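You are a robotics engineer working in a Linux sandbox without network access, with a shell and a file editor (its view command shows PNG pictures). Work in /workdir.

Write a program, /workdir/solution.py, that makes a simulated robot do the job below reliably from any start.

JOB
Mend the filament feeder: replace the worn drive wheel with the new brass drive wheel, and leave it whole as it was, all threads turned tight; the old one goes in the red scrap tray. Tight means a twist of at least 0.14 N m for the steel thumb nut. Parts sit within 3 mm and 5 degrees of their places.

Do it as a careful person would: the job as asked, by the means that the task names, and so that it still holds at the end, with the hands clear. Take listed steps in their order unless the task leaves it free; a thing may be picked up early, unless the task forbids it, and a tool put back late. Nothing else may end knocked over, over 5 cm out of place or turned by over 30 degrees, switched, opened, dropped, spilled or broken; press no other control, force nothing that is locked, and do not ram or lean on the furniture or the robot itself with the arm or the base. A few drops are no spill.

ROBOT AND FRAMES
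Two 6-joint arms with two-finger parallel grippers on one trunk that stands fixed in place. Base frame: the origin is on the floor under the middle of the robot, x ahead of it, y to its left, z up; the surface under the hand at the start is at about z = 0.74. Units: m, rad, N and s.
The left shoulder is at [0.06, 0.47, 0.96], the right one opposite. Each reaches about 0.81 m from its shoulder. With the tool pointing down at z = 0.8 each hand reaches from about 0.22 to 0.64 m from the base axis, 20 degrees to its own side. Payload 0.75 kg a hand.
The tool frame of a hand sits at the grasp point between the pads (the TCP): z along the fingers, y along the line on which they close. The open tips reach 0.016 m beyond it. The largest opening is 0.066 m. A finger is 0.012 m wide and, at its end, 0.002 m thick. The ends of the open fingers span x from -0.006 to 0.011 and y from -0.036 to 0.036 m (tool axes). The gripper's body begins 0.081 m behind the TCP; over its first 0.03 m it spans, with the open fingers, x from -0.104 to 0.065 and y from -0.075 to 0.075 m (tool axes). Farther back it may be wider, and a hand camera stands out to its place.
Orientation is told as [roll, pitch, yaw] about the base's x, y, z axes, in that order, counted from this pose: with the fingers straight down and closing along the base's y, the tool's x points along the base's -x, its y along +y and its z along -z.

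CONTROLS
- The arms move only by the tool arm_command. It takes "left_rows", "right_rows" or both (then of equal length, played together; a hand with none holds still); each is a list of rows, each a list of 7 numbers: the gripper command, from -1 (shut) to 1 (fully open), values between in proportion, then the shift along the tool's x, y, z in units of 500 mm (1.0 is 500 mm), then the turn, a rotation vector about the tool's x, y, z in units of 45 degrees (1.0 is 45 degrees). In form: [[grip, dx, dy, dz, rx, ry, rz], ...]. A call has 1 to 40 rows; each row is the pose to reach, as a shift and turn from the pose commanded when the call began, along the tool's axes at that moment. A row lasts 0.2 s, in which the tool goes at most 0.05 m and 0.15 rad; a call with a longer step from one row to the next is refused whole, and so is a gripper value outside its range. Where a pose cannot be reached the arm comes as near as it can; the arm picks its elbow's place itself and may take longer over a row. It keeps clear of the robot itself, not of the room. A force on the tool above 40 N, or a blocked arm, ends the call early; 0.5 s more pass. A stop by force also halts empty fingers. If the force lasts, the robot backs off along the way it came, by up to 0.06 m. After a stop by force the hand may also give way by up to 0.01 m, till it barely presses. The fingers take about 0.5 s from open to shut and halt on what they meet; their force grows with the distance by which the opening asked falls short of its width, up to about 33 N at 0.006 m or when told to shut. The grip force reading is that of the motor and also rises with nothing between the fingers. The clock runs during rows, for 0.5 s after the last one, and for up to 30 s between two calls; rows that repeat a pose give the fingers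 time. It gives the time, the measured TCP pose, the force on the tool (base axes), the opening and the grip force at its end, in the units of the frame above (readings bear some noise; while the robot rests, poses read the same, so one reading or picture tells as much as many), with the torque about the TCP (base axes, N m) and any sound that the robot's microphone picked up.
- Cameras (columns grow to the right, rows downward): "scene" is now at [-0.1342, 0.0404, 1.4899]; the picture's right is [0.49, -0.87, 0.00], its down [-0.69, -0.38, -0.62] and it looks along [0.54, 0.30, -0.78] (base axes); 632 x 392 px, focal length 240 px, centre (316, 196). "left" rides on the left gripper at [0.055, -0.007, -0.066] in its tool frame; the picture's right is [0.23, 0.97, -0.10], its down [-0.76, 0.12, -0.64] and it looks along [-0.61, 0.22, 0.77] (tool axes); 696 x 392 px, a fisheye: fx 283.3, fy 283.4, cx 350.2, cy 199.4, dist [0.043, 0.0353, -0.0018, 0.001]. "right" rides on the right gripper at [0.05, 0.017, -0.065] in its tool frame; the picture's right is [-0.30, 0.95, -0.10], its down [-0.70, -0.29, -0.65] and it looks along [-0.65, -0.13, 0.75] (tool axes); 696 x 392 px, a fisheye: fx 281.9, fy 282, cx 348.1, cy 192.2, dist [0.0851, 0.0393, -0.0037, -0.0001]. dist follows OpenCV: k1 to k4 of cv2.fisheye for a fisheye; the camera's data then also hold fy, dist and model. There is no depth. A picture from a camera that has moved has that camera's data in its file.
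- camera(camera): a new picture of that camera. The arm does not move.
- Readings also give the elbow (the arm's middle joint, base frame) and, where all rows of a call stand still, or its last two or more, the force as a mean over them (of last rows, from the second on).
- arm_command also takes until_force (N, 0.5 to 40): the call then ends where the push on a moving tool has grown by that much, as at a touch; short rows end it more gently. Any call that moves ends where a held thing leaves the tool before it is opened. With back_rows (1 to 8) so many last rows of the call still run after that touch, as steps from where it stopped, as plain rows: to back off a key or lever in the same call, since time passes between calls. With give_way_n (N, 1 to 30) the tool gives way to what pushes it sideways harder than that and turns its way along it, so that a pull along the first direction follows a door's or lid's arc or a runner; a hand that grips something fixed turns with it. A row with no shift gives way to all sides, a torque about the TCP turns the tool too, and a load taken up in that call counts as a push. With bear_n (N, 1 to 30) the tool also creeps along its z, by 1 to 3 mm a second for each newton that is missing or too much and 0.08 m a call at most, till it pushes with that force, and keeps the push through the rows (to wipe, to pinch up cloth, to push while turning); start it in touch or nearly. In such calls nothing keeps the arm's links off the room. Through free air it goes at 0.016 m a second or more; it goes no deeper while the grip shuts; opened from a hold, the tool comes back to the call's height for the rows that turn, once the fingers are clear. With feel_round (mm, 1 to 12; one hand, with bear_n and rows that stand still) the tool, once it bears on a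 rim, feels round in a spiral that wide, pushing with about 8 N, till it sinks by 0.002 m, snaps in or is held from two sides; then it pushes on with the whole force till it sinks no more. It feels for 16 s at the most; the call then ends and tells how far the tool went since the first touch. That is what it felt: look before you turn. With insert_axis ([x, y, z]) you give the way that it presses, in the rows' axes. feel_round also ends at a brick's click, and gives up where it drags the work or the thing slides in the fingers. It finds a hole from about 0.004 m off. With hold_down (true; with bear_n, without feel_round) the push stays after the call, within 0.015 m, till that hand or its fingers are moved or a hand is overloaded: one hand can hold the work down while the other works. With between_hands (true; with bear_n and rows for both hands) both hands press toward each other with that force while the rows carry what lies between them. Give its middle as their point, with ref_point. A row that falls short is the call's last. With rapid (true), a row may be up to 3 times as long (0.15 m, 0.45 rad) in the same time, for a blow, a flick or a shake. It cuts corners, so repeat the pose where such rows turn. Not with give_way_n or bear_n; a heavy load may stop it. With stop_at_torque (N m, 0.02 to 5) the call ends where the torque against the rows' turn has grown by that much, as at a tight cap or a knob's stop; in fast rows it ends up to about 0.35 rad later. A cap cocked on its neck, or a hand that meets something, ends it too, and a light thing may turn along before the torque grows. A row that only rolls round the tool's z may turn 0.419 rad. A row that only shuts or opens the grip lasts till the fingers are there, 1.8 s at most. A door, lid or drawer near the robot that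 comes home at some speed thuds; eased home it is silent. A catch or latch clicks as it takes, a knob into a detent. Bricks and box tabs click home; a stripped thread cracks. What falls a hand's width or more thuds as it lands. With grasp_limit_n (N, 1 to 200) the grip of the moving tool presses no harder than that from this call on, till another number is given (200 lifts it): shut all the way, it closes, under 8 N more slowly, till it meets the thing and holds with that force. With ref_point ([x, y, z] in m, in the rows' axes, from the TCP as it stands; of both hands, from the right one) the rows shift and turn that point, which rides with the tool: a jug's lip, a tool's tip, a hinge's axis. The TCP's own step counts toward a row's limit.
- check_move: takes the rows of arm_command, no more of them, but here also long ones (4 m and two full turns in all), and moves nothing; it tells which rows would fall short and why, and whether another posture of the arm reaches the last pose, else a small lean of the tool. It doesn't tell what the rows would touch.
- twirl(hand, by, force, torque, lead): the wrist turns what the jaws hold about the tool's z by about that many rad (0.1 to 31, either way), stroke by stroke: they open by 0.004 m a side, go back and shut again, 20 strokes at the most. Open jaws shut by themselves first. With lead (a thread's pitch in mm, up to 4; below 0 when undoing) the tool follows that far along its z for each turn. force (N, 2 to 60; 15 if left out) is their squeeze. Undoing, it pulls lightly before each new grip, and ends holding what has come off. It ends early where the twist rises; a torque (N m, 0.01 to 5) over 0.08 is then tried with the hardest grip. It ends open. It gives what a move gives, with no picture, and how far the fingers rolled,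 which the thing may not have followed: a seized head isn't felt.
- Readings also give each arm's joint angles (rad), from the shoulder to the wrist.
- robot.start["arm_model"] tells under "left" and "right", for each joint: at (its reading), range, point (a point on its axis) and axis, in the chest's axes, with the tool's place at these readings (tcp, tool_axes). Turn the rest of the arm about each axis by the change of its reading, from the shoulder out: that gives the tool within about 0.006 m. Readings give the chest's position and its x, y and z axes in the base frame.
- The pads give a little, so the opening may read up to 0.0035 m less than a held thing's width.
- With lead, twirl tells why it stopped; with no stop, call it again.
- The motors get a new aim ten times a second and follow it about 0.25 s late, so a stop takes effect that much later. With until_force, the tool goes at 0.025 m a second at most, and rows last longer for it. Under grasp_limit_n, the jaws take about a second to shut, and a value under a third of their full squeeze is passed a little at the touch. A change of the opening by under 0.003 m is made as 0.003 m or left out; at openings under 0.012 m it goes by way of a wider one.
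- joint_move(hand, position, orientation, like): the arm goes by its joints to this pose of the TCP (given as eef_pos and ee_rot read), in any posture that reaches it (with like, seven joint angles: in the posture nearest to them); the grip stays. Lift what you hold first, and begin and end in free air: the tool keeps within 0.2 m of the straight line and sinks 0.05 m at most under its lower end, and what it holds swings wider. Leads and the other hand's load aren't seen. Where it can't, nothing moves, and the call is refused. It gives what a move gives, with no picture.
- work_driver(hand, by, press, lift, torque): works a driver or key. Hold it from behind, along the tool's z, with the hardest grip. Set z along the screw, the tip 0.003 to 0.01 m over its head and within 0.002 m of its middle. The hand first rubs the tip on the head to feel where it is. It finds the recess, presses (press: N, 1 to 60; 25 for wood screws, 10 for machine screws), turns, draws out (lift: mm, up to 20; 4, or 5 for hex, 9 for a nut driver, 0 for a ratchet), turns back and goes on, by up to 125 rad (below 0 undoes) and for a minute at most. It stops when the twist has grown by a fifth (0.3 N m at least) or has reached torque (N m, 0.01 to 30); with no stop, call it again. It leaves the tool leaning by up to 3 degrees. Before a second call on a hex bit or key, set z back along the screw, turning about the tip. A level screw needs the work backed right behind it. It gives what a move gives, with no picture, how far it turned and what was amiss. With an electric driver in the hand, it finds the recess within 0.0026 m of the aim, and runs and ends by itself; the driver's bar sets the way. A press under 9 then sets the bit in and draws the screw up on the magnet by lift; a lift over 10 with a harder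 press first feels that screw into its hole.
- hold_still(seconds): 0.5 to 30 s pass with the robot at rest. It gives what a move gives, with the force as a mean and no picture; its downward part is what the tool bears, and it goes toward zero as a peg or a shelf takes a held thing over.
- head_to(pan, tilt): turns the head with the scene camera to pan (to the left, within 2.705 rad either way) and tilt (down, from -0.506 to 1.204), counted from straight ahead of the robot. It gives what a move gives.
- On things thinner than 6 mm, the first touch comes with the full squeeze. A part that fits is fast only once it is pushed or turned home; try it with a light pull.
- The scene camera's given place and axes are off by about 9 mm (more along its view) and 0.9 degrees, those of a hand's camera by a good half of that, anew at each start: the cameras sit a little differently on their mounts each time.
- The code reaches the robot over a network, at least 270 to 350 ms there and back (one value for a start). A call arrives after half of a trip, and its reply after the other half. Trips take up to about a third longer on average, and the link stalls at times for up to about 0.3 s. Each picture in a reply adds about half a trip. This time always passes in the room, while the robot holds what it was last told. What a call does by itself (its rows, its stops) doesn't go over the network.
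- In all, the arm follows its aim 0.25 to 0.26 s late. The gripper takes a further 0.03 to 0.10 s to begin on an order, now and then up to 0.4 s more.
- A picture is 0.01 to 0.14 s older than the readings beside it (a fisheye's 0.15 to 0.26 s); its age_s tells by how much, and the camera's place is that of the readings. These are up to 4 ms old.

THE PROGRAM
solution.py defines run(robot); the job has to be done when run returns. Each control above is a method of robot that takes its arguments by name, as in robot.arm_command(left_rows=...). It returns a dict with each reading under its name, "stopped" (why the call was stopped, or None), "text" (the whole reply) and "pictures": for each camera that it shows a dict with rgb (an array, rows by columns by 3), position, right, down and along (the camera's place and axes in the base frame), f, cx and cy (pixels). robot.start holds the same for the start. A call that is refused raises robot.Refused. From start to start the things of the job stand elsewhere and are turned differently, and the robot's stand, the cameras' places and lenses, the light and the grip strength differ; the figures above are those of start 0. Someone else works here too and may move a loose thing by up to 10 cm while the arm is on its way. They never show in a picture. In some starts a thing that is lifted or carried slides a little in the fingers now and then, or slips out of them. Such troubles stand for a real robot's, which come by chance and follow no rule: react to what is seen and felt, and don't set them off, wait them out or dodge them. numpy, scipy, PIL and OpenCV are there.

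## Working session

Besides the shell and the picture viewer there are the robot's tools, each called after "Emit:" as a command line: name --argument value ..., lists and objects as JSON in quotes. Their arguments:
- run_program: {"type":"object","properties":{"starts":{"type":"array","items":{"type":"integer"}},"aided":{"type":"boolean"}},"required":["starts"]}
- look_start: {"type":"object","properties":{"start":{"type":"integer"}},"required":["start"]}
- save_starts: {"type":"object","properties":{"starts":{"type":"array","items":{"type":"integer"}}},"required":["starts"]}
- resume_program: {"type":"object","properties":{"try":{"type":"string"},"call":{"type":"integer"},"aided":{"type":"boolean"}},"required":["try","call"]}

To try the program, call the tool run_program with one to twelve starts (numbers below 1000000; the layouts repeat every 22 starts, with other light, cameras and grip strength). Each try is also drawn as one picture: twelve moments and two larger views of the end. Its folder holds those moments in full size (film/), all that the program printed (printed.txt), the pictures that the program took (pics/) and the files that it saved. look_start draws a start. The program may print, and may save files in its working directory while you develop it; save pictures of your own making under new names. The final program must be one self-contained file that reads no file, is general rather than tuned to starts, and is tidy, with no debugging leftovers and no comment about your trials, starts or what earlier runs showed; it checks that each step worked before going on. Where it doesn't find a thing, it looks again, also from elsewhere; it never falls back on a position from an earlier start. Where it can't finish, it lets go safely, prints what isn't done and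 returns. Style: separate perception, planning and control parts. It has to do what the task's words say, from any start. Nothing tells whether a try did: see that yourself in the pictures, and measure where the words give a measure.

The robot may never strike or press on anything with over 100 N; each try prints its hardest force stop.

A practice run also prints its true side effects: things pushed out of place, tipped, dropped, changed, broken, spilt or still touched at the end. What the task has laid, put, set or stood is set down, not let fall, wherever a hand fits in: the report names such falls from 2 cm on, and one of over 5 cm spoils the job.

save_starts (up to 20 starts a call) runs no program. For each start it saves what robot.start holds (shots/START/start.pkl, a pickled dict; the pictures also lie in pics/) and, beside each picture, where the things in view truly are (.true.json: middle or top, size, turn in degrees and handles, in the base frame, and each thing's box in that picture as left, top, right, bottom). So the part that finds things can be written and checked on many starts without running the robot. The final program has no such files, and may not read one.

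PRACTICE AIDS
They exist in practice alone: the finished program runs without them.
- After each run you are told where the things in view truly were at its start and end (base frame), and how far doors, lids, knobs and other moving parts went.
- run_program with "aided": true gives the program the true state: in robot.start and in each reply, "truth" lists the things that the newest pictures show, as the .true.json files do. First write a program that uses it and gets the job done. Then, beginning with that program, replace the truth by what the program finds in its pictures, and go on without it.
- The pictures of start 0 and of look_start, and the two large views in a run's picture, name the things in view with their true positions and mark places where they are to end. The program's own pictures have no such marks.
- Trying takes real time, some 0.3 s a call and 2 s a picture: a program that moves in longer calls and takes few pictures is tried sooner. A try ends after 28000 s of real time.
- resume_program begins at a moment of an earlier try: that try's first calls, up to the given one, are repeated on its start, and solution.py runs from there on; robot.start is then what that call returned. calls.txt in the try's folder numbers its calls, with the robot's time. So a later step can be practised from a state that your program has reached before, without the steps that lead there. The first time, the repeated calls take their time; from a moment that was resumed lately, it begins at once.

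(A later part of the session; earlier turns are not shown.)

```bash
cd /workdir && cat src/60_arm.py src/70_hand.py
```

```text
# ======================================================================================
# Control: one arm.
# ======================================================================================

class Mishap(Exception):
    """A step did not work out; it may be tried again."""


def continued(last, turn):
    """The same rotation as turn, written so that it follows on from the last one."""
    return min(turn, turn - 2 * np.pi * unit(turn), key=lambda vector: np.linalg.norm(vector - last))


def rolls(pose, angle, step=0.4):
    """Poses that roll the tool about its own axis."""
    count = max(1, int(np.ceil(abs(angle) / step)))
    return [pose @ pose_of(axes=rotation(angle * (row + 1) / count * UP)) for row in range(count)]


class Arm:
    """Moves one arm so that its tool, not just its command, gets where it is wanted.

    Each joint truly stands off its reading by a bias. Its weight makes it sag from its command, and
    friction makes it trail by a play either way. The arm learns both and leads the command by them.
    """

    PLAY = np.array([5.5, 13.0, 7.5, 2.0, 1.5, 4.5]) / 1000
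    DROOP = np.array([0.0, 0.04, 0.035, 0.0, 0.0, 0.0]) / 1000
    FINE_JOINTS = [1, 3, 4, 5]
    UNUSED_SPAN = 4.0

    def __init__(self, robot, hand):
        self.robot, self.hand = robot, hand
        self.chain = Chain(robot.start, hand)
        self.bias, self.offset = np.zeros(6), np.zeros(3)
        self.sag, self.play = np.zeros(6), self.PLAY.copy()
        self.opening, self.heard, self.aim_known = WIDEST, "", False
        self.take(robot.start)
        self.aim = self.aim_for(self.joints)

    def call(self, control, **arguments):
        try:
            self.take(getattr(self.robot, control)(**arguments))
        except self.robot.Refused as refusal:
            raise Mishap(f"a move was refused ({refusal})") from refusal

    def take(self, reply):
        """Keeps the readings of a reply."""
        def reading(name):
            return np.array(reply[f"{self.hand}_{name}"], float)

        joints = reading("joint angles")[self.chain.used]
        pose, jacobian = self.chain.forward(joints)
        rows, error = jacobian[:3], 1000 * reading("eef_pos") - pose[:3, 3]
        self.joints = joints + rows.T @ np.linalg.solve(rows @ rows.T + 400.0 ** 2 * np.eye(3), error)
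        self.gap = 1000 * float(reading("finger_gap"))
        self.force, self.torque = reading("ft_force"), reading("wrist_torque")
        self.stopped = reply.get("stopped")
        self.heard += "".join(line for line in reply.get("text", "").splitlines() if line.startswith("heard"))
        took(self, reply)  #dev

    def pose_at(self, joints):
        return shifted(self.chain.forward(joints + self.bias)[0], self.offset)

    @property
    def pose(self):
        return self.pose_at(self.joints)

    @property
    def shoulder(self):
        return self.chain.shoulder + self.offset

    @property
    def roll(self):
        return self.joints[5] * self.chain.roll_sense

    def joints_for(self, pose, near=None):
        pose = shifted(pose, -self.offset)
        return self.chain.solve(pose, self.chain.rough(pose) if near is None else near + self.bias) - self.bias

    def slack(self, pose):
        """How much farther the wrist could reach than this pose needs."""
        return self.chain.span - self.UNUSED_SPAN - np.linalg.norm(transform(pose, self.chain.wrist) - self.shoulder)

    def reaches(self, pose):
        joints = self.joints_for(pose)
        inside = (joints > self.chain.limits[:, 0] + 0.08) & (joints < self.chain.limits[:, 1] - 0.08)
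        return bool(inside.all()) and distance(self.pose_at(joints), pose) < 1.0

    def borne(self, joints):
        """The command that bears the arm's weight at these joint angles."""
        return joints + self.sag + self.DROOP * self.chain.forward(joints)[1][2]

    def aim_for(self, joints, way=0.0):
        return self.chain.forward(self.borne(joints) + way * self.play)[0]

    def send(self, aims, **options):
        """Plays the aims as rows, in as many calls as they need. Tells whether all of them were played."""
        for first in range(0, len(aims), 40):
            part, rows, turn = aims[first:first + 40], [], np.zeros(3)
            for aim in part:
                local = inverse(self.aim) @ aim
                turn = continued(turn, rotation_vector(local[:3, :3]))
                rows.append(np.r_[2 * self.opening / WIDEST - 1, local[:3, 3] / 500, turn * 4 / np.pi].tolist())
            self.call("arm_command", **{self.hand + "_rows": rows}, **options)
            traced(self, part)  #dev
            self.aim = part[-1]
            if self.stopped:
                held_fast = bool(options) and self.gap > 4
                self.aim = self.chain.forward(self.joints)[0] if held_fast else self.aim_for(self.joints)
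                self.aim_known = False
                if not held_fast:
                    raise Mishap(f"a move was stopped ({self.stopped})")
                return False
        return True

    def jump(self, joints):
        """Goes by the joints through free air; this also fixes where the command stands."""
        like, aim = np.zeros(7), self.aim_for(joints)
        like[self.chain.used] = self.borne(joints)
        angles = Rotation.from_matrix(aim[:3, :3] @ TOOL_DOWN).as_euler("xyz")
        self.call("joint_move", hand=self.hand, position=(aim[:3, 3] / 1000).tolist(),
                  orientation=angles.tolist(), like=like.tolist())
        log('  jump', self.hand, ((self.joints - joints) * 1000).round())  #dev
        self.aim, self.aim_known = aim, not self.stopped

    def drive(self, path, free=True, **options):
        """Leads the joints along a path; after one in free air they rest in the middle of their play."""
        before = last = self.joints
        way, aims = np.zeros(6), [self.aim]
        for joints in path:
            moving = np.abs(joints - last) > 9e-4
            way = np.where(moving, np.sign(joints - last), way)
            last = np.where(moving, joints, last)
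            aims += poses_along(aims[-1], self.aim_for(last, way), 48.0, 0.145)
        if free:
            aims += [aims[-1]] * 2 + [self.aim_for(last)]
        played = self.send(aims[1:], **options)
        if free and self.aim_known:
            short = np.clip(last - self.joints, -0.008, 0.008) * ((way != 0) | (np.abs(self.joints - before) > 0.002))
            self.sag += 0.2 * short
            self.play = np.clip(self.play + 0.1 * way * short, 0.5 * self.PLAY, 1.6 * self.PLAY)
        return played

    def follow(self, poses, free=False, **options):
        path = [self.joints]
        for pose in poses:
            path.append(self.joints_for(pose, path[-1]))
        return self.drive(path[1:], free, **options)

    def slide(self, pose, step, free=False):
        """A straight move, by a step to the row."""
        self.follow(poses_along(self.pose, pose, step, 0.06), free)

    def trimmed(self, shift, twist, point):
        """Joints that shift a point of the tool a little, using the joints with the finest effect."""
        pose, jacobian = self.chain.forward(self.joints + self.bias)
        lever = pose[:3, :3] @ point
        rows = np.vstack([jacobian[:3] + np.cross(jacobian[3:].T, lever).T, 100 * jacobian[5]])[:, self.FINE_JOINTS]
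        joints = self.joints.copy()
        joints[self.FINE_JOINTS] += np.linalg.solve(rows.T @ rows + 400 * np.eye(4), rows.T @ np.r_[shift, 100 * twist])
        return joints

    def settle(self, pose, across=0.8, height=1.0, twist=0.03, point=PAD, tries=4):
        """Moves in free air, and corrects until a point of the tool is within tolerance."""
        for attempt in range(tries + 1):
            shift = transform(pose, point) - transform(self.pose, point)
            turn = pose_gap(self.pose, pose)[3:]
            askew = np.hypot(*turn[:2]) > 0.02
            there = np.hypot(*shift[:2]) < across and abs(shift[2]) < height and abs(turn[2]) < twist and not askew
            if there or attempt == tries:
                log('  settle', attempt, there, shift.round(1), (turn * 1000).round())  #dev
                return there
            if askew or np.linalg.norm(shift[:2]) > 2.5 or abs(shift[2]) > 5:
                self.slide(pose, 6.0, free=True)
            else:
                shift[2] *= abs(shift[2]) > 0.7 * height
                self.drive([self.trimmed(shift, turn[2] * (abs(turn[2]) > 0.4 * twist), point)])

    def push(self, shift):
        """Shifts the command alone, which changes the force on what the tool touches."""
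        self.send(poses_along(self.aim, shifted(self.aim, shift), 3.0))

    def relax(self):
        """Sets the command in the middle of the play, where the tool presses on nothing."""
        self.send(poses_along(self.aim, self.aim_for(self.joints), 10.0))

    def grip(self, opening):
        if opening != self.opening:
            self.opening = opening
            self.send([self.aim] * 2)


# ======================================================================================
# Control: a hand that looks, travels, takes and sets down.
# ======================================================================================

class Hand:
    """An arm with its gripper and camera. The hold is the pose of the held part in the tool frame."""

    HOVER = 32.0

    def __init__(self, robot, side, bench):
        self.robot, self.side, self.bench = robot, side, bench
        self.arm, self.mount = Arm(robot, side), Mount(robot.start, side)
        self.home = pose_of(self.arm.shoulder + (240, 0 if side == "left" else 70, -30), tool_axes(0.0))
        self.held = self.hold = None

    def own_screens(self, without=None):
        screens = [(finger_solids(self.arm.gap), self.arm.pose)]
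        if self.held not in (None, without):
            screens.append((self.bench.solids_of(self.held), self.arm.pose @ self.hold))
        return screens

    def look(self, without=None):
        """A new picture, in which everything known is screened off, but for the part looked for."""
        reply = self.robot.camera(camera=self.side)
        looked(self, reply, without)  #dev
        return View(reply["pictures"][self.side], self.arm.pose @ self.mount.pose, self.bench.table,
                    self.own_screens(without) + self.bench.things(without))

    def see_fingers(self):
        for opening in (24.0, WIDEST):
            self.arm.grip(opening)
            self.mount.see_fingers(self.look(), self.arm.gap)

    def fit_feeder(self, view, pose, shift, turn, reach, without=None):
        return view.fit(self.bench.feeder_solids(without), pose, shift, turn, reach,
                        self.bench.scale * Site.PIVOT, screens=self.own_screens())

    def see_feeder(self, view):
        """The feeder's pose as this arm finds it from where it is now."""
        fit = self.fit_feeder(view, self.bench.site.pose, 0.8, 0.004, 6)
        log('  feeder', pose_gap(raised(self.bench.site.pose, 100), fit.placed @ pose_of(100 * UP)) * [1, 1, 1, 1e3, 1e3, 1e3], 'sup %.2f n %d' % (fit.support, fit.count))  #dev
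        return fit.placed if fit.support > 0.6 and fit.count > 40 else self.bench.site.pose

    def see_hold(self, view):
        """Finds how the held part sits between the fingers."""
        solids, pivot = self.bench.solids_of(self.held), transform(inverse(self.hold), PAD)
        tool = self.arm.pose
        fits = [view.fit(solids, tool @ self.hold, shift, turn, reach, pivot, tool[:3, :3], self.own_screens(self.held))
                for shift, turn, reach in (((1.0, 0.5, 0.5), (0.01, 0.02, 0.01), 6), ((4, 0.7, 4), (0.02, 0.2, 0.02), 25))]
        fit = fits[fits[1].support > fits[0].support + 0.12]
        log('  hold', [(pose_gap(self.hold, inverse(tool) @ f.placed) * [1, 1, 1, 1e3, 1e3, 1e3]).round(1) for f in fits], ['%.2f/%d' % (f.support, f.count) for f in fits])  #dev
        if fit.support > 0.45:
            self.hold = inverse(tool) @ fit.placed
        return fit.support > 0.45

    def room(self, gap, without=None, loaded=False):
        points = hand_points(gap, self.mount.pose[:3, 3])
        if loaded and self.held:
            corners = self.bench.scale * self.held.kind.corners
            points = np.vstack([points, transform(self.hold, corners[::len(corners) // 40 + 1])])
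        return Room(self.bench.things(without), self.bench.table, points)

    def grasp_at(self, part, pose, holds=None, lift=HOVER, spin_freely=False):
        """The best way for this hand to take or leave a part at a pose, or None."""
        kind, scale = part.kind, self.bench.scale
        return best_grasp(self.arm, self.room(opening_for(kind, scale), part), pose,
                          holds_for(kind, scale, tilt_of(pose)) if holds is None else holds,
                          HEADINGS if spin_freely or kind.spins_freely(tilt_of(pose)) else [0.0], lift)

    def vantage(self, target, height):
        """A pose with room around it from which the camera sees a point, or None."""
        room, bearing = self.room(self.arm.gap), heading_of(target - self.arm.shoulder)
        for above in (height, height + 50, height + 110):
            for turn in sorted(HEADINGS[::2], key=abs):
                tool = viewpoint(self.arm, target, bearing + turn, max(0.0, 0.36 * above - 28), above)
                if tool is not None and min(room.at(tool)) > 12:
                    eye = (tool @ self.mount.pose)[:3, 3]
                    things = [Body(solids, shifted(pose, -eye)) for solids, pose in room.things]
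                    if first_hits(things, unit([target - eye]))[0][0] > np.linalg.norm(target - eye) - 25:
                        return tool
        return None

    def travel(self, goal):
        if not self.arm.aim_known:
            self.arm.jump(self.arm.joints)
        self.arm.drive(route(self.arm, self.room(self.arm.gap, loaded=True), goal))
        self.check_held()

    def feels(self, part):
        return any(abs(self.arm.gap + 1.3 - self.bench.scale * width) < 2.5 for width in part.kind.widths)

    def check_held(self):
        if self.held and self.arm.gap < 4:
            raise Mishap(f"the {self.held.kind.name} slipped out of the fingers")

    def open_for(self, part):
        self.arm.grip(opening_for(part.kind, self.bench.scale))

    def shut_on(self, part, pose):
        """Grips a part that stands between the fingers at about a pose."""
        self.arm.grip(0.0)
        if not self.feels(part):
            raise Mishap(f"the fingers did not close on the {part.kind.name}")
        self.hold = inverse(self.arm.pose) @ pose
        self.hold[1, 3] = 0.0

    def close_on(self, part, tool, hold):
        """Comes down from straight above a part and grips it."""
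        height = self.arm.pose[2, 3] - tool[2, 3]
        self.arm.settle(raised(tool, height), 2.0, 4.0, 0.04)
        self.arm.slide(tool, 6.0, free=True)
        self.arm.settle(tool, 0.9, 1.0, 0.02)
        log('  closing', part.kind.name, pose_gap(tool, self.arm.pose)[:3], 'lean %.2f roll %.2f slack %.0f' % (angle_between(tool[:3, 2], -UP), self.arm.roll, self.arm.slack(tool)))  #dev
        if self.arm.pose[2, 3] > tool[2, 3] + 3.0:
            raise Mishap(f"the fingers did not get down beside the {part.kind.name}")
        self.shut_on(part, tool @ hold)
        log('  gripped', part.kind.name, 'gap %.1f' % self.arm.gap, pose_gap(tool, self.arm.pose)[:3])  #dev

    def let_go(self, part, rise):
        """Opens the fingers and lifts them clear."""
        self.arm.relax()
        self.open_for(part)
        self.held = None
        self.arm.slide(raised(self.arm.pose, rise), 8.0, free=True)

    def spot(self, part, view, point):
        """Notes how a part lies in a close view of a point. Tells whether it is there."""
        scale = self.bench.scale
        places = sorted(spot_parts(view, part.kind, scale), key=lambda place: level_distance(place[:3, 3], point))
        pose = find_part(view, part.kind, scale, places[:3], part.pose if part.place == "loose" else None)
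        if pose is None or any(level_distance(pose[:3, 3], other.pose[:3, 3]) < 12 and other.kind is part.kind
                               for other in self.bench.loose_parts(part)):
            part.place = "lost"
            return False
        if not part.kind.is_round and pose[:3, 0] @ part.pose[:3, 0] < 0:
            pose = turned(pose, np.pi * UP, pose[:3, 3])
        part.place, part.pose = "loose", pose
        return True

    def pick(self, part, grasp):
        """Takes a loose part, if it still lies as the grasp supposes. Tells whether it did."""
        self.open_for(part)
        self.travel(raised(grasp.tool, self.HOVER))
        expected, tilt = grasp.tool @ grasp.hold, part.tilt
        if not self.spot(part, self.look(part), expected[:3, 3]) or part.tilt != tilt:
            return False
        if part.kind.spins_freely(tilt):
            part.pose = pose_of(part.pose[:3, 3], expected[:3, :3])
        if level_distance(expected[:3, 3], part.pose[:3, 3]) > 7 or abs(pose_gap(expected, part.pose)[5]) > 0.15:
            return False
        self.close_on(part, part.pose @ inverse(grasp.hold), grasp.hold)
        self.held, part.place = part, "hand"
        self.arm.slide(raised(self.arm.pose, 22), 6.0, free=True)
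        self.check_held()
        return True

    def set_down(self, pose):
        """Lowers the held part from just above a pose onto it, and leaves it there."""
        part = self.held
        self.arm.settle(raised(pose, 24) @ inverse(self.hold), 3.0, 25.0, 0.1)
        self.arm.slide(raised(pose, -2.5) @ inverse(self.hold), 3.0)
        self.check_held()
        log('  down', pose_gap(pose, self.arm.pose @ self.hold)[:3], self.arm.force)  #dev
        if (self.arm.pose @ self.hold)[2, 3] > pose[2, 3] + 7:
            self.bench.taken_spots.append((pose[:3, 3], 15))
            raise Mishap(f"something is in the way of the {part.kind.name}")
        part.place, part.pose = "loose", pose
        self.let_go(part, self.HOVER)

    def park(self, poses):
        """Sets the held part down in the first of the poses that this hand reaches."""
        part = self.held
        for pose in poses:
            grasp = self.grasp_at(part, pose, [self.hold])
            if grasp is not None:
                self.travel(raised(grasp.tool, self.HOVER))
                self.see_hold(self.look(part))
                self.set_down(grasp.tool @ grasp.hold)
                return
        raise Mishap(f"there is no free place for the {part.kind.name}")
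```

```bash
cd /workdir && cat src/75_fitter.py
```

```text
# ======================================================================================
# Control: work on the feeder.
# ======================================================================================

class Fitter:
    """Takes parts off the feeder's pins and fits them on again with one hand."""

    NUT_TRAVEL, RISE_PER_RADIAN = 5.0, 0.8 / (2 * np.pi)
    TIGHT, WRIST_FRICTION = 0.14, 0.05

    def __init__(self, hand):
        self.hand, self.arm, self.bench = hand, hand.arm, hand.bench

    def pin_length(self, part):
        """How far a part has to rise from its seat to be off its pin."""
        return self.bench.scale * (PIN_TOP - part.seat[2])

    def headroom(self, part):
        return self.pin_length(part) + 14

    def grasp_for(self, part, holds=None):
        grasp = self.hand.grasp_at(part, self.bench.seat_of(part), holds, self.headroom(part))
        if grasp is None:
            raise Mishap(f"the seat of the {part.kind.name} cannot be reached")
        return grasp

    def inspect(self, part):
        """Brings the open fingers over a part's seat and measures how high it stands on its pin.

        Gives the grasp at the seat, or None if the part is not on its pin.
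        """
        grasp, solids = self.grasp_for(part), self.bench.solids_of(part)
        self.hand.open_for(part)
        for extra in (0, 20):
            self.hand.travel(raised(grasp.tool, self.headroom(part) + extra))
            view = self.hand.look(part)
            tool = self.hand.see_feeder(view) @ inverse(self.bench.site.pose) @ grasp.tool
            seat = tool @ grasp.hold
            fit = max((view.fit(solids, raised(seat, rise), (0.4, 0.4, 3.0), 0.01, 8) for rise in (0, 5, 10)),
                      key=lambda fit: fit.support)
            coloured = view.overlap(solids, fit.placed)
            log('  on seat', part.kind.name, pose_gap(seat, fit.placed)[:3], 'sup %.2f n %d col %.2f' % (fit.support, fit.count, coloured), 'lean %.2f roll %.2f' % (angle_between(grasp.tool[:3, 2], -UP), self.arm.roll))  #dev
            if fit.support > 0.5 and coloured > 0.3:
                part.place, part.rise = "feeder", max(0.0, fit.placed[2, 3] - seat[2, 3])
                return Grasp(tool, grasp.hold, grasp.cost)
        return None

    def hover_over(self, part):
        grasp = self.inspect(part)
        if grasp is None:
            part.place, part.pose = "lost", self.bench.seat_of(part)
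            raise Mishap(f"the {part.kind.name} is not on its pin")
        return grasp

    def draw(self, part, pull):
        """Draws the gripped part off its pin, with no more than about so many newtons. Tells whether it came."""
        arm, start = self.arm, self.arm.pose
        for height in range(8, 8 + int(pull), 5):
            arm.slide(raised(start, height), 50.0)
            log('  pull', height, '%.1f' % (arm.pose[2, 3] - start[2, 3]), arm.force, 'gap %.1f' % arm.gap)  #dev
            if arm.pose[2, 3] > start[2, 3] + 3.0 or -arm.force[2] > pull:
                break
        if arm.pose[2, 3] <= start[2, 3] + 3.0 or not self.hand.feels(part):
            arm.slide(start, 5.0)
            return False
        self.hand.held, part.place, part.pose = part, "hand", None
        arm.slide(raised(start, self.headroom(part) - part.rise), 4.0, free=True)
        self.hand.check_held()
        return True

    def take_off(self, part):
        grasp = self.hover_over(part)
        self.hand.close_on(part, raised(grasp.tool, part.rise * (part.rise > 2)), grasp.hold)
        if not self.draw(part, 30.0):
            raise Mishap(f"the {part.kind.name} does not come off")

    def put_on(self, part):
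        """Threads the held part onto its pin, lowers it as far as it goes and lets go."""
        arm, hand, length = self.arm, self.hand, self.pin_length(part)
        for miss in ((0, 0), (0, 0), (0, 0), (1.3, 0), (-1.3, 0), (0, 1.3), (0, -1.3), (2.6, 0), (-2.6, 0)):
            grasp = self.grasp_for(part, [hand.hold])
            hand.travel(raised(grasp.tool, length + 12))
            view = hand.look(part)
            hand.see_hold(view)
            if angle_between(hand.hold[:3, 2], grasp.hold[:3, 2]) > 0.08:
                continue
            seat = hand.see_feeder(view) @ inverse(self.bench.site.pose) @ grasp.tool @ grasp.hold
            tool = seat @ inverse(hand.hold) @ pose_of((*miss, 0))
            arm.settle(raised(tool, length + 6), 0.5, 2.0, 0.1 if part.kind.is_round else 0.008, hand.hold[:3, 3], 6)
            arm.slide(raised(tool, length - 9), 2.0)
            hand.check_held()
            log('  thread', miss, pose_gap(raised(seat, length), arm.pose @ hand.hold)[:3], arm.force, 'lean %.2f slack %.0f' % (angle_between(tool[:3, 2], -UP), arm.slack(tool)))  #dev
            if arm.pose[2, 3] < tool[2, 3] + length - 2.3:
                break
            arm.slide(raised(tool, length + 12), 4.0, free=True)
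        else:
            raise Mishap(f"the {part.kind.name} does not go onto its pin")
        part.place, part.rise, hand.held = "feeder", self.NUT_TRAVEL * (part.kind is NUT), None
        arm.slide(raised(tool, part.rise - 4), 4.0)
        log('  seated', pose_gap(seat, arm.pose @ hand.hold)[:3], arm.force)  #dev
        hand.let_go(part, self.headroom(part))

    def press_home(self, part):
        """Presses on a part with the shut fingertips, harder and harder, until it snaps onto its pin."""
        arm, grasp = self.arm, self.hover_over(part)
        top = transform(grasp.tool @ grasp.hold, self.bench.scale * part.kind.height * UP)
        tool = shifted(grasp.tool, top - transform(grasp.tool, (3, 0, FINGERTIP)))
        arm.settle(raised(tool, 12), 1.2, 3.0, 0.1)
        arm.grip(0.0)
        arm.slide(tool, 3.0)
        for _ in range(24):
            log('  press', pose_gap(tool, arm.pose)[:3], arm.force, arm.heard)  #dev
            if "snap" in arm.heard or arm.force[2] > 34:
                break
            arm.push(-3 * UP)
        arm.slide(raised(tool, 14), 5.0, free=True)
        if "snap" not in arm.heard:
            raise Mishap(f"the {part.kind.name} did not snap home")

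    def straddle(self, nut):
        """Brings the open fingers down around a nut. Gives the swing that turns it."""
        arm, grasp = self.arm, self.hover_over(nut)
        middle = transform(grasp.tool @ grasp.hold, self.bench.scale * 9.5 * UP)
        swing = best_swing(arm, self.hand.room(arm.opening, nut), middle)
        if swing is None:
            raise Mishap("there is no way to turn a nut")
        self.hand.travel(swing.at(0.0, 22))
        arm.slide(swing.at(0.0, nut.rise), 5.0, free=True)
        log('  straddle pitch %.2f' % swing.pitch, 'slack %.0f' % arm.slack(swing.at(swing.span)))  #dev
        return swing

    def sweep(self, swing, start, angle, **options):
        """Swings the hand from a pose about a nut. Tells whether it got all the way."""
        if not swing.pitch:
            return self.arm.send(rolls(self.arm.aim, -angle), **options)
        steps = np.linspace(0, angle, int(abs(angle) / 0.11) + 2)[1:]
        return self.arm.follow([turned(start, step * UP, swing.middle) for step in steps], **options)

    def regrip(self, nut, swing, angle):
        """Opens the fingers, swings them to an angle and shuts them on the nut again."""
        arm, now = self.arm, wrapped(heading_of(self.arm.pose[:3, 1]) - np.pi / 2 - swing.heading)
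        self.hand.open_for(nut)
        self.sweep(swing, swing.at(now, nut.rise), angle - now)
        log('  back', pose_gap(swing.at(angle, nut.rise), arm.pose)[:3], arm.force)  #dev
        arm.settle(swing.at(angle, nut.rise), 1.2, 2.0, 0.15, Swing.GRIP)
        seat = swing.middle - self.bench.scale * 9.5 * UP
        self.hand.shut_on(nut, pose_of(seat + nut.rise * UP, rotation((swing.heading + angle) * UP)))

    def unscrew(self, nut):
        """Runs a nut up its stud, stroke by stroke, and keeps hold of it once a light pull brings it off."""
        swing, travel = self.straddle(nut), self.bench.scale * self.NUT_TRAVEL
        step = 2 * swing.span * self.RISE_PER_RADIAN
        for _ in range(int(1.5 * travel / step)):
            self.regrip(nut, swing, -swing.span)
            self.sweep(swing, self.arm.pose, 2 * swing.span)
            log('  stroke', '%.1f' % nut.rise, pose_gap(swing.at(swing.span, nut.rise), self.arm.pose)[:3], self.arm.force, self.arm.torque)  #dev
            nut.rise = min(nut.rise + step, travel)
            if nut.rise < travel - 1.8:
                self.arm.relax()
            elif self.draw(nut, 5.0):
                return
        raise Mishap("a nut does not come off")

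    def screw_down(self, nut):
        """Runs a nut down its stud, stroke by stroke, until it is tight."""
        arm, swing = self.arm, self.straddle(nut)
        step = 2 * swing.span * self.RISE_PER_RADIAN
        for _ in range(int((nut.rise + 3) / step)):
            self.regrip(nut, swing, swing.span)
            arm.slide(raised(arm.pose, -1.5), 3.0)
            if not self.sweep(swing, raised(arm.pose, -1.0), -min(2 * swing.span, 5.0), stop_at_torque=0.12):
                log('  stop', arm.stopped, arm.torque, arm.roll)  #dev
                tight = self.twist_holds()
                self.hand.let_go(nut, 22)
                if tight:
                    return
                break
            log('  stroke', '%.1f' % nut.rise, pose_gap(swing.at(-swing.span, nut.rise), arm.pose)[:3], arm.force, arm.torque)  #dev
            nut.rise = max(nut.rise - step, 0.0)
            arm.relax()
        raise Mishap("a nut did not get tight")

    def twist_holds(self):
        """Turns on by small steps, to twice the twist asked for at most. Tells whether the nut is tight."""
        arm, twists = self.arm, []
        while len(twists) < 12 and np.mean(twists[-2:] or 0) < 2 * self.TIGHT:
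            arm.send([turned(arm.aim, -0.03 * UP, transform(arm.aim, Swing.GRIP))] * 3)
            twists.append(arm.torque[2] - self.WRIST_FRICTION)
            log('  twist', arm.torque, '%.3f' % arm.roll, '%.2f' % (arm.torque @ arm.pose[:3, 2]), arm.force)  #dev
        return np.mean(twists[-3:]) > 1.15 * self.TIGHT
```

```bash
cd /workdir && cat src/80_job.py
```

```text
# ======================================================================================
# The job.
# ======================================================================================

class Job:
    ATTEMPTS = 8
    GAZES = ((0.08, 0.9), (0.5, 0.85), (-0.35, 0.85))
    NEAR_VIEWS = ((0.0, 30, 175), (0.0, 0, 80), (1.8, 0, 80), (-1.8, 0, 80), (-0.8, 120, 80), (0.8, 110, 80))
    FAR_VIEWS = ((0.0, 220, 110), (-0.45, 190, 110), (0.0, 130, 110))

    def __init__(self, robot):
        self.robot, self.bench = robot, Bench()
        self.hands = [Hand(robot, side, self.bench) for side in ("left", "right")]
        self.active = self.fitter = self.gaze = self.trouble = None
        self.head_error = np.eye(4)

    def overview(self, gaze=GAZES[0], screens=()):
        if gaze != self.gaze:
            self.robot.head_to(pan=gaze[0], tilt=gaze[1])
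            self.gaze = gaze
        reply = self.robot.camera(camera="scene")
        view = View(reply["pictures"]["scene"], None, self.bench.table)
        looked(self, reply, None)  #dev
        return View(reply["pictures"]["scene"], view.pose @ self.head_error, self.bench.table, screens)

    def use(self, hand):
        """Gives the table over to one hand, or to none; the other waits at home."""
        if self.active not in (None, hand):
            self.active.travel(self.active.home)
        self.active = hand
        if hand and hand.side not in self.bench.site.sightings:
            self.calibrate(hand)
        return hand

    def calibrate(self, hand):
        """Shows the feeder to a hand from several sides. The first hand to do so also measures it."""
        site, first = self.bench.site, hand is self.fitter.hand
        views = self.NEAR_VIEWS if first else self.FAR_VIEWS
        for turn, back, height in views:
            target = transform(site.pose, site.scale * Site.PIVOT)
            tool = viewpoint(hand.arm, target, heading_of(target - hand.arm.shoulder) + turn, back, height)
            if tool is None or min(hand.room(hand.arm.gap).at(tool)) < 8:
                log('  skipped view', turn, back, height, tool is None)  #dev
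                continue
            hand.travel(tool)
            view, guesses = hand.look(), [site.pose]
            if first and hand.side not in site.sightings:
                guesses.append(turned(site.pose, np.pi * UP, target))
            fits = [hand.fit_feeder(view, guess, 10.0, 0.06, reach) for guess in guesses for reach in (50, 12)]
            fits = [hand.fit_feeder(view, fit.placed, 10.0, 0.06, 8) for fit in fits]
            log('  view', [(round(f.support, 2), f.count) for f in fits])  #dev
            fit = max(fits, key=lambda fit: fit.support)
            if fit.support > 0.6 and fit.count > 40:
                site.add(fit, hand.arm, hand.mount, fixed=not first)
        if len(site.sightings.get(hand.side, ())) < len(views) / 2:
            site.sightings.pop(hand.side, None)
            raise Mishap(f"the {hand.side} hand's camera did not make out the feeder")

    def survey(self):
        """Finds the feeder, the leaflet, the tray and the free room on the table."""
        bench = self.bench
        self.use(None)
        for gaze in self.GAZES:
            view = self.overview(gaze)
            rough = find_feeder(view, bench.scale)
            if rough is not None:
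                break
        else:
            raise Mishap("the feeder is not to be seen")
        bench.site, bench.leaflet, bench.tray = Site(rough), find_leaflet(view), find_tray(view)
        self.fitter = Fitter(min(self.hands, key=lambda hand: level_distance(hand.arm.shoulder, rough[:3, 3])))
        self.use(self.fitter.hand)
        view.table = bench.table
        better = find_feeder(view, bench.scale)
        seen, true = (transform(inverse(view.pose) @ pose, 100 * UP)
                      for pose in (rough if better is None else better, bench.site.pose))
        self.head_error = self.head_error @ pose_of(axes=rotation(turn_between(seen, true)))
        view.pose = view.told_pose @ self.head_error
        bench.leaflet, bench.tray, bench.room = find_leaflet(view), find_tray(view), free_room(view)

    def find_tray_again(self):
        bench = self.bench
        self.use(None)
        for gaze in self.GAZES:
            bench.tray = find_tray(self.overview(gaze))
            if bench.tray:
                return
        raise Mishap("the scrap tray is not to be seen")

    def look_at(self, point, part, height):
        """A view of a point from above, and the hand that took it; the fitter's hand goes first."""
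        for hand in sorted(self.hands, key=lambda hand: max(level_distance(hand.arm.shoulder, point), 570)
                           - 40 * (hand is self.fitter.hand)):
            if hand.vantage(point, height) is not None:
                self.use(hand).arm.grip(WIDEST)
                tool = hand.vantage(point, height)
                if tool is not None:
                    hand.travel(tool)
                    return hand, hand.look(part)
        return None, None

    def wide_views(self, part):
        """Views in which a lost part may show, the likeliest first."""
        bench, feeder = self.bench, self.bench.site.pose[:3, 3]
        if part.pose is not None:
            yield self.look_at(np.r_[part.pose[:2, 3], bench.table], part, 190)[1]
        self.use(None)
        yield self.overview(self.GAZES[0], bench.things(part))
        for heading in HEADINGS[::4]:
            yield self.look_at(feeder + 95 * direction(heading), part, 130)[1]
        for gaze in self.GAZES[1:]:
            self.use(None)
            yield self.overview(gaze, bench.things(part))
        for point in sorted(Grid(feeder[:2], (120, 480), 240).points(bench.table).reshape(-1, 3),
                            key=lambda point: level_distance(point, feeder)):
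            yield self.look_at(point, part, 190)[1]

    def search(self, part):
        """Looks for a lost part, and takes a close look at whatever might be it."""
        last = (self.bench.site.pose if part.pose is None else part.pose)[:3, 3]
        if part.pose is not None and level_distance(last, self.bench.seat_of(part)[:3, 3]) < 12:
            if self.use(self.fitter.hand) and self.fitter.inspect(part):
                return
        tried = []
        for view in filter(None, self.wide_views(part)):
            points = [place[:3, 3] for place in spot_parts(view, part.kind, self.bench.scale)]
            points = [point for point in points if all(level_distance(point, other) > 15 for other in tried)]
            log('  maybe', np.round(points).tolist())  #dev
            for point in sorted(points, key=lambda point: level_distance(point, last) + 3 * point[2])[:3]:
                tried.append(point)
                hand, close = self.look_at(point, part, 70)
                if hand and hand.spot(part, close, point):
                    return
        raise Mishap(f"the {part.kind.name} is nowhere to be seen")

    def rests_for(self, part, tilt, hand, holds):
        """Poses on free spots from which a hand can take a part again in one of the holds."""
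        feeder = self.bench.site.pose[:3, 3]
        near = feeder + 130 * unit((hand.arm.shoulder - feeder) * (1, 1, 0))
        for spot in self.bench.free_spots(part, near):
            if 300 < level_distance(spot, hand.arm.shoulder) < 570:
                pose = pose_of(spot) @ part.kind.resting(tilt, self.bench.scale)
                grasp = hand.grasp_at(part, pose, holds, spin_freely=True)
                if grasp:
                    yield grasp.tool @ grasp.hold

    def handiest(self, part, pose, lift=Hand.HOVER):
        """The hand that gets at a part in a pose most easily, and its grasp."""
        options = [(hand, hand.grasp_at(part, pose, lift=lift)) for hand in self.hands]
        options = [(hand, grasp) for hand, grasp in options if grasp]
        if not options:
            raise Mishap(f"no hand gets at the place of the {part.kind.name}")
        return min(options, key=lambda option: option[1].cost + 3 * (option[0] is not self.fitter.hand))

    def fetch(self, part, hand, goal, lift):
        """Gets a part into a hand so that it can be put at a goal.

        A part that the hand cannot take that way is first moved to a free spot, by either hand. One that
        has fallen over is tipped up: taken with the hand leaning one way and set down with it leaning the other.
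        """
        wanted = hand.grasp_at(part, goal, lift=lift)
        if wanted is None:
            raise Mishap(f"the place for the {part.kind.name} cannot be reached")
        for _ in range(16):
            if part.place == "lost":
                self.search(part)
            if part.place == "feeder":
                raise Mishap(f"the {part.kind.name} has fallen onto its pin")
            grasp = hand.held is part and hand.grasp_at(part, goal, [hand.hold], lift)
            if grasp and grasp.cost < wanted.cost + 6:
                return grasp
            tilt = part.tilt
            lean = min(max(PITCHES), tilt / 2) if abs(tilt - tilt_of(goal)) > 0.3 else 0.0
            holds = holds_for(part.kind, self.bench.scale, tilt, [-lean]) if lean else [wanted.hold]
            log('  fetch', part.place, 'tilt %.2f lean %.2f' % (tilt, lean))  #dev
            if part.place == "hand":
                self.active.park(self.rests_for(part, tilt, hand, holds))
                continue
            grasp = hand.grasp_at(part, part.pose, holds)
            if grasp is None:
                helper, grasp = self.handiest(part, part.pose)
                self.use(helper).pick(part, grasp)
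            elif self.use(hand).pick(part, grasp) and lean:
                hand.park(self.rests_for(part, tilt - 2 * lean, hand, [hand.hold]))
        raise Mishap(f"the {part.kind.name} could not be taken the right way")

    def remove(self, part):
        if part.place == "lost":
            self.search(part)
        if part.place == "feeder":
            self.use(self.fitter.hand)
            if part.kind is NUT:
                self.fitter.unscrew(part)
            else:
                self.fitter.take_off(part)

    def lay_aside(self, part):
        """Takes a part off the feeder and sets it down on the table."""
        self.remove(part)
        if part.place == "loose" and part.pose[2, 3] > self.bench.table + 40:
            helper, grasp = self.handiest(part, part.pose)
            if not self.use(helper).pick(part, grasp):
                raise Mishap(f"the {part.kind.name} still lies on the feeder")
        if part.place == "hand":
            self.active.park(self.rests_for(part, part.tilt, self.active, [self.active.hold]))

    def scrap(self, part):
        """Takes a part off the feeder and sets it down in the tray."""
        bench = self.bench
        self.remove(part)
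        if bench.tray is None:
            self.find_tray_again()
        if part.place == "hand" or not bench.tray.holds(part.pose[:3, 3]):
            goal = raised(bench.tray.pose, Tray.FLOOR) @ part.kind.resting(part.tilt, bench.scale)
            hand = self.handiest(part, goal, 45)[0]
            grasp = self.fetch(part, hand, goal, 45)
            hand.travel(raised(grasp.tool, 45))
            view = hand.look(part)
            hand.see_hold(view)
            self.check_tray(view, goal)
            hand.set_down(grasp.tool @ grasp.hold)
            view = hand.look(part)
            if not hand.spot(part, view, goal[:3, 3]) or not bench.tray.holds(part.pose[:3, 3]):
                bench.tray = None
                raise Mishap(f"the {part.kind.name} is not to be seen in the tray")
            self.check_tray(view, goal)

    def check_tray(self, view, goal):
        if not is_red_around(view, np.r_[goal[:2, 3], self.bench.table + Tray.FLOOR]):
            self.bench.tray = None
            raise Mishap("the scrap tray is no longer where it stood")

    def install(self, part):
        """Puts a part on its pin, makes it fast and checks that it sits down on its seat."""
        fitter = self.fitter
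        if part.place == "lost":
            self.search(part)
        if part.place != "feeder":
            fitter.arm.heard = ""
            self.fetch(part, fitter.hand, self.bench.seat_of(part), fitter.headroom(part))
            fitter.put_on(part)
        if part.kind is NUT:
            fitter.screw_down(part)
        if part.kind is KNOB:
            fitter.press_home(part)
        fitter.hover_over(part)
        if part.rise > 3.0:
            self.remove(part)
            raise Mishap(f"the {part.kind.name} did not sit down on its seat")
        part.rise = 0.0

    def recover(self):
        """After a mishap, brings the working hand back into free air."""
        hand = self.active
        if hand is None:
            return
        if hand.held and hand.arm.gap < 4:
            hand.held.pose = pose_of(np.r_[(hand.arm.pose @ hand.hold)[:2, 3], self.bench.table])
            hand.held.place, hand.held = "lost", None
        hand.arm.relax()
        if not hand.held:
            hand.arm.grip(min(WIDEST, max(hand.arm.opening, hand.arm.gap + 12)))
        rise = self.bench.table + self.bench.scale * PIN_TOP + 45 - hand.arm.pose[2, 3]
        if rise > 0:
            hand.arm.slide(raised(hand.arm.pose, min(rise, 70)), 6.0, free=True)

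    def attempt(self, step, *parts):
        """Does a step, and after a mishap takes it up again from what is then seen. Tells whether it got done."""
        for _ in range(self.ATTEMPTS):
            try:
                log('STEP', step.__name__, [p.kind.name for p in parts], 'call', CALLS[0])  #dev
                step(*parts)
                return True
            except Mishap as mishap:
                log('MISHAP', mishap, 'call', CALLS[0])  #dev
                self.trouble = mishap
                with suppress(Mishap):
                    self.recover()
        return False

    def get_ready(self):
        for hand in self.hands:
            hand.arm.jump(hand.arm.joints_for(hand.home))
            hand.see_fingers()

    def stand_clear(self):
        """Sets down what a hand still holds, and takes the hands away."""
        hand = self.active
        if hand and hand.held:
            hand.park(self.rests_for(hand.held, hand.held.tilt, hand, [hand.hold]))
        self.use(None)

    def steps(self):
        bench = self.bench
        steps = [("get the hands ready", self.get_ready), ("find the feeder", self.survey),
                 ("find the brass drive wheel", self.search, bench.new)]
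        steps += [(f"take off the {part.kind.name}", self.lay_aside, part)
                  for part in (bench.knob, *bench.nuts, bench.cover, bench.gear)]
        steps += [("put the worn drive wheel in the scrap tray", self.scrap, bench.worn)]
        return steps + [(f"fit the {part.kind.name}", self.install, part)
                        for part in (bench.new, bench.gear, bench.cover, *bench.nuts, bench.knob)]

    def run(self):
        steps = self.steps()
        while steps and self.attempt(*steps[0][1:]):
            steps.pop(0)
        if steps:
            print(f"Stopped because {self.trouble}. Not done: {'; '.join(step[0] for step in steps)}.")
        else:
            print("The feeder is whole again with the brass drive wheel, and the worn one is in the scrap tray.")
        self.attempt(self.stand_clear)


def run(robot):
    Job(robot).run()
```

```bash
cd /workdir && cat dev/lib.py dev/e18.py dev/util.py dev/ed.py dev/all.py dev/ctx.sh dev/thold.py
```

```text
import pickle
_LOG=open('log.txt','w')
np.set_printoptions(suppress=True,linewidth=200,precision=2)
def log(*a):
    print(*a,file=_LOG); _LOG.flush()
def readings(r): return {k:v for k,v in r.items() if k not in('pictures','text','arm_model')}
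CALLS=[0]; _N=[0]; _T={}
class Counted:
    def __init__(s,robot):
        s._r=robot; _note(robot.start)
    def __getattr__(s,n):
        a=getattr(s._r,n)
        if n in('start','Refused'): return a
        def f(**kw):
            r=a(**kw); CALLS[0]+=1; return r
        return f
def _note(r):
    for t in r.get('truth') or []:
        if t['name']=='feeder cover' and 'W' not in _T:
            k=t['size'][0]/.118; _T['W']=pose_of(1000*np.array(t['centre'])-[0,0,97*k],rotation([0,0,np.radians(t['yaw'])])); log('TRUE feeder',_T['W'][:3,3],t['yaw'],'k %.3f'%k)
_TF=open('trace.pks','wb')
def traced(arm,aims):
    r=arm._reply; h=arm.hand
    pickle.dump(dict(hand=h,call=CALLS[0],aims=np.array(aims),joints=arm.joints,raw=r[h+'_joint angles'],pos=r[h+'_eef_pos'],rot=r[h+'_ee_rot'],force=arm.force,torque=arm.torque,gap=arm.gap,t=r['time'],stopped=arm.stopped,known=arm.aim_known,sag=arm.sag.copy(),play=arm.play.copy(),tag=_T.get('tag')),_TF); _TF.flush()
def took(arm,reply):
    arm._reply=reply
    _T['t']=reply.get('time',0)
    if reply.get('stopped'): log('  STOPPED',reply['stopped'],'call',CALLS[0])
    for l in reply.get('text','').splitlines():
        if l.startswith('heard') or 'out of reach' in l: log('  TEXT',l[:200],'call',CALLS[0])
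def looked(who,reply,without):
    _note(reply)
    side=getattr(who,'side','scene'); b=who.bench
    d=dict(reply['pictures'][side]); d['rgb']=cv2.imencode('.png',np.asarray(d['rgb']))[1].tobytes()
    rec=dict(shot=d,side=side,truth=reply.get('truth'),call=CALLS[0],without=b.parts.index(without) if without in b.parts else None,
        parts=[(p.place,p.pose,p.rise) for p in b.parts],site=b.site and (b.site.pose,b.site.scale),tray=b.tray and (b.tray.pose,b.tray.size),
        leaflet=b.leaflet and (b.leaflet[0][0].corners,b.leaflet[1]),W=_T.get('W'))
    if side!='scene': rec.update(tool=who.arm.pose,mount=who.mount.pose,gap=who.arm.gap,joints=who.arm.joints,held=b.parts.index(who.held) if who.held else None,hold=who.hold)
    else: rec.update(head=who.head_error)
    pickle.dump(rec,open('v%03d.pk'%_N[0],'wb'))
    s=''
    if without in b.parts and 'W' in _T and b.site:
        for t in reply.get('truth') or []:
            if without.kind.name.split()[0] in t['name'] and without.kind.name.split()[-1] in t['name']:
                s+=' true %s tilt %s'%(transform(b.site.pose,transform(inverse(_T['W']),1000*np.array(t['centre']))).round(),t['tilt'])
    log('  look',_N[0],side,'call',CALLS[0],'t %.0f'%_T.get('t',0),s); _N[0]+=1
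_C=[]
def cand(kind,guess=None,fit=None,col=None,exp=None):
    if fit is not None: _C.append((fit.support+col,'%s%s t%.0f s%.2f/%d c%.2f'%('*'*exp,fit.placed[:3,3].round(),np.degrees(tilt_of(guess)),fit.support,fit.count,col))); return
    log('    cand',' | '.join(c[1] for c in sorted(_C,reverse=True)[:3])); _C.clear()
def guarded(f):
    def g(robot):
        import traceback
        try: f(Counted(robot))
        except BaseException as e:
            log(traceback.format_exc()); print('EXC',repr(e)[:200])
            if not isinstance(e,Exception): raise
    return g
run=guarded(run)
def drops(robot):
    job=Job(robot); b=job.bench; rng=np.random.default_rng(int(abs(robot.start['left_eef_pos'][0])*1e4))
    for st in job.steps()[:8]:
        if not job.attempt(*st[1:]): return
    job.attempt(job.lay_aside,b.worn); hand=job.fitter.hand
    def drop(part):
        job.fetch(part,hand,b.seat_of(b.knob),20)
        for pose in job.rests_for(part,0,hand,[hand.hold]):
            if b.room[tuple(((pose[:2,3]-WORK_AREA.places[0,0])/4).astype(int))]>125: break
        hand.travel(raised(hand.arm.pose,60))
        tool=pose_of(pose[:3,3]+rng.uniform(70,100)*UP,tool_axes(heading_of(pose[:3,3]-hand.arm.shoulder),rng.uniform(1.0,1.5)))
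        hand.travel(tool); hand.arm.grip(WIDEST); hand.held=None; part.place='lost'; part.pose=pose; log('DROPPED',part.kind.name)
    job.ATTEMPTS=2; parts=[b.knob,b.nuts[0],b.nuts[1],b.gear,b.worn,b.new]
    for i in range(4):
        for part in list(parts):
            if not job.attempt(drop,part):
                parts.remove(part); job.attempt(job.stand_clear)
run=guarded(drops)
import json,pickle,glob,sys,os
from scipy.optimize import least_squares
np.set_printoptions(suppress=True,linewidth=200,precision=2)
def loadshot(f):
    d=json.load(open(f.replace('.png','.json'))); d['rgb']=cv2.imread(f)[:,:,::-1].copy(); return d
def readpose(r,h): return pose_of(1000*np.array(r[h+'_eef_pos']),Rotation.from_euler('xyz',r[h+'_ee_rot']).as_matrix()@np.diag([-1.,1,-1]))
def overlay(pic,bodies,sc=3,crop=None,gamma=0.8,flip=True):
    im=np.clip(pic.rgb,0,255)[:,:,::-1]; im=(255*(im/255)**gamma).astype(np.uint8)
    im=cv2.resize(im,None,fx=sc,fy=sc,interpolation=cv2.INTER_CUBIC)
    for b in bodies:
        if not any(s.traced for s in b.solids): continue
        o=Outline(pic,b,[x for x in bodies if x is not b],3.0)
        if not len(o): continue
        o.search(4); f,w=o.matches(np.zeros(len(o)),1.5)
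        for p,ok in zip(o.pixels,(np.abs(f)<1.2)&(w>.1)):
            cv2.circle(im,tuple(int(round(v*16)) for v in (p+.5)*sc-.5),16,(0,255,0) if ok else (255,0,255),-1,cv2.LINE_AA,4)
    if flip: im=im[::-1,::-1]
    if crop is not None: im=im[int(crop[1]*sc):int(crop[3]*sc),int(crop[0]*sc):int(crop[2]*sc)]
    return np.ascontiguousarray(im)
def sheet(ims,cols,out='/tmp/m.png',labels=None):
    H=max(i.shape[0] for i in ims);W=max(i.shape[1] for i in ims)
    ims=[cv2.copyMakeBorder(i,0,H-i.shape[0],0,W-i.shape[1],cv2.BORDER_CONSTANT) for i in ims]
    if labels:
        for i,l in zip(ims,labels): cv2.putText(i,str(l),(4,14),0,.5,(0,255,255),1)
    while len(ims)%cols: ims.append(np.zeros_like(ims[0]))
    cv2.imwrite(out,np.vstack([np.hstack(ims[i:i+cols]) for i in range(0,len(ims),cols)]))
def src_points(solids,source):
    out=np.zeros((len(source),3))
    for k in np.unique(source[:,0]).astype(int):
        m=source[:,0]==k; c=solids[k].corners; a=c[source[m,1].astype(int)]; b=c[source[m,2].astype(int)]
        out[m]=a+source[m,3:4]*(b-a)
    return out
def loadviews(f):
    out=[]
    with open(f,'rb') as h:
        while True:
            try: d=pickle.load(h)
            except Exception: break
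            d['shot']['rgb']=cv2.imdecode(np.frombuffer(d['shot']['rgb'],np.uint8),1); out.append(d)
    return out
def at(S,u,z): return [Solid(*np.split(s.corners+(u,0,z),2),s.material,s.traced) for s in S]
def full(): return FRAME+at(COVER.solids[:1],0,93)+at(KNOB.solids,0,102)+[cylinder(17.3,(76,86),'white',traced=False),cylinder(9,(54,93),'worn',traced=False)]+at(NUT.solids,48,101.3)+at(NUT.solids,-48,101.3)
TR={int(k):v for k,v in json.load(open('/workdir/dev/truth.json')).items()}
def sno(f): return int(f.split('_start')[1].split('/')[0])
CALLS=[0]
def log(*a):
    if VERBOSE: print(*a)
VERBOSE=True
def took(*a): pass
def looked(*a): pass
class Rec:
    """A recorded look, with the bench and the hand as they were."""
    def __init__(s,f):
        d=pickle.load(open(f,'rb')); s.__dict__.update(d); s.f=f
        s.shot['rgb']=cv2.imdecode(np.frombuffer(s.shot['rgb'],np.uint8),1)
        b=s.bench=Bench()
        for p,v in zip(b.parts,s.parts): p.place,p.pose,p.rise=v
        if s.site: b.site=Site(s.site[0]); b.site.scale=s.site[1]
        if s.tray: b.tray=Tray(*s.tray)
        if s.leaflet: b.leaflet=([Solid(*np.split(s.leaflet[0],2),'paper',False)],s.leaflet[1])
        s.part=None if s.without is None else b.parts[s.without]
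        if s.side!='scene':
            h=s.hand=Hand.__new__(Hand); h.bench=b; h.side=s.side; h.held=None if s.held is None else b.parts[s.held]; h.hold=s.hold
            h.arm=type('A',(),dict(pose=s.tool,gap=s.gap,joints=s.joints))(); h.mount=type('M',(),dict(pose=s.mount))()
            h.robot=type('R',(),dict(camera=staticmethod(lambda camera:{'pictures':{s.side:s.shot}})))()
    def view(s,part=0):
        if s.side=='scene':
            v=View(s.shot,None,s.bench.table); v.pose=v.pose@s.head; return v
        return s.hand.look(s.part if part==0 else part)
    def true(s,part):
        w=part.kind.name.split()
        return [(transform(s.bench.site.pose,transform(inverse(s.W),1000*np.array(t['centre']))),t['tilt']) for t in s.truth or [] if w[0] in t['name'] and w[-1] in t['name']]
def rec(run,start,n): return Rec(glob.glob('/workdir/runs/%03d_start%d/v%03d.pk'%(run,start,n))[0])
def zoom(view,solids,pose,half=60,sc=3,marks=True):
    c=view.pixels_of(transform(pose,solids[0].middle)); c=np.clip(view.size-1-c,half,view.size-half-1)
    bodies=[view.body(solids,pose)]+[Body([Solid(*np.split(x.corners,2),x.material,False) for x in b.solids],b.pose) for b in view.screens]
    return overlay(view,bodies if marks else [],sc,np.r_[c-half,c+half].astype(int))
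def traced(*a): pass
def trace(run,start):
    out=[]
    with open('/workdir/runs/%03d_start%d/trace.pks'%(run,start),'rb') as h:
        while True:
            try: out.append(pickle.load(h))
            except Exception: return out
def xy(series,xr,yr,size=(330,240)):
    im=np.full((size[1],size[0],3),40,np.uint8)
    def P(x,y): return int((x-xr[0])/(xr[1]-xr[0])*size[0]),int((yr[1]-y)/(yr[1]-yr[0])*size[1])
    for g in range(-100,101,10):
        cv2.line(im,P(g,yr[0]),P(g,yr[1]),(70,70,70) if g else (130,130,130)); cv2.line(im,P(xr[0],g),P(xr[1],g),(70,70,70) if g else (130,130,130))
    for (x,y),c in zip(series,[(0,0,255),(0,255,0),(255,160,0),(255,255,255)]):
        for i in range(len(x)):
            cv2.circle(im,P(x[i],y[i]),2,c,-1)
            if i: cv2.line(im,P(x[i-1],y[i-1]),P(x[i],y[i]),c)
    return im
def cand(*a): pass
def sub(path, old, new, count=1):
    s=open(path).read()
    assert old in s, (path, old[:60])
    open(path,'w').write(s.replace(old,new,count))
def between(path,a,b,new):
    s=open(path).read(); i=s.index(a); j=s.index(b,i) if b else len(s)
    open(path,'w').write(s[:i]+new+s[j:])
G,M,V,F,C,B,A,H,T,J=['/workdir/src/'+n+'.py' for n in '10_geometry 15_models 20_vision 30_finders 40_calibration 50_bench 60_arm 70_hand 75_fitter 80_job'.split()]
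import glob as _g
for _f in sorted(_g.glob('/workdir/src/[0-9]*.py'))+['/workdir/dev/util.py']: exec(compile(open(_f).read(),_f,'exec'))
#!/bin/bash
# ctx.sh run start pattern before after [max]
grep -v "settle\|stroke\|  feeder\|STOPPED\|  jump" /workdir/runs/$(printf %03d $1)_start$2/log.txt | grep -m${6:-9} -B$4 -A$5 "$3" | sed 's/stopped in row/row/; s/; the commanded pose is now the measured one//; s/array//g; s/(left hand): //' | tr -s ' ' | cut -c1-170
exec(open('dev/all.py').read())
import glob,time
VERBOSE=False
rows=[]
for f in sorted(glob.glob(sys.argv[1])):
    d=pickle.load(open(f,'rb'))
    if d['side']=='scene' or d['held'] is None or d['without']!=d['held']: continue
    r=Rec(f); v=r.view(); S=r.bench.solids_of(r.part); tool=r.tool; pivot=transform(inverse(r.hold),PAD)
    tr=min(r.true(r.part),key=lambda t:np.linalg.norm(t[0]-tool[:3,3]),default=None)
    sc=r.hand.own_screens(r.part)
    f0=v.fit(S,tool@r.hold,(1,.5,.7),(.01,.02,.01),6,pivot,tool[:3,:3],sc)
    fs=[v.fit(S,tool@turned(r.hold,(0,a,0),PAD),(4,.7,4),(.02,.1,.02),25,pivot,tool[:3,:3],sc) for a in (-.4,-.2,0,.2,.4)]
    print(f[5:],r.part.kind.name[:5],'true t',tr and tr[1],'| %.2f/%d t%.0f |'%(f0.support,f0.count,np.degrees(tilt_of(f0.placed))),' '.join('%.2f/%d t%.0f'%(x.support,x.count,np.degrees(tilt_of(x.placed))) for x in fs))
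```

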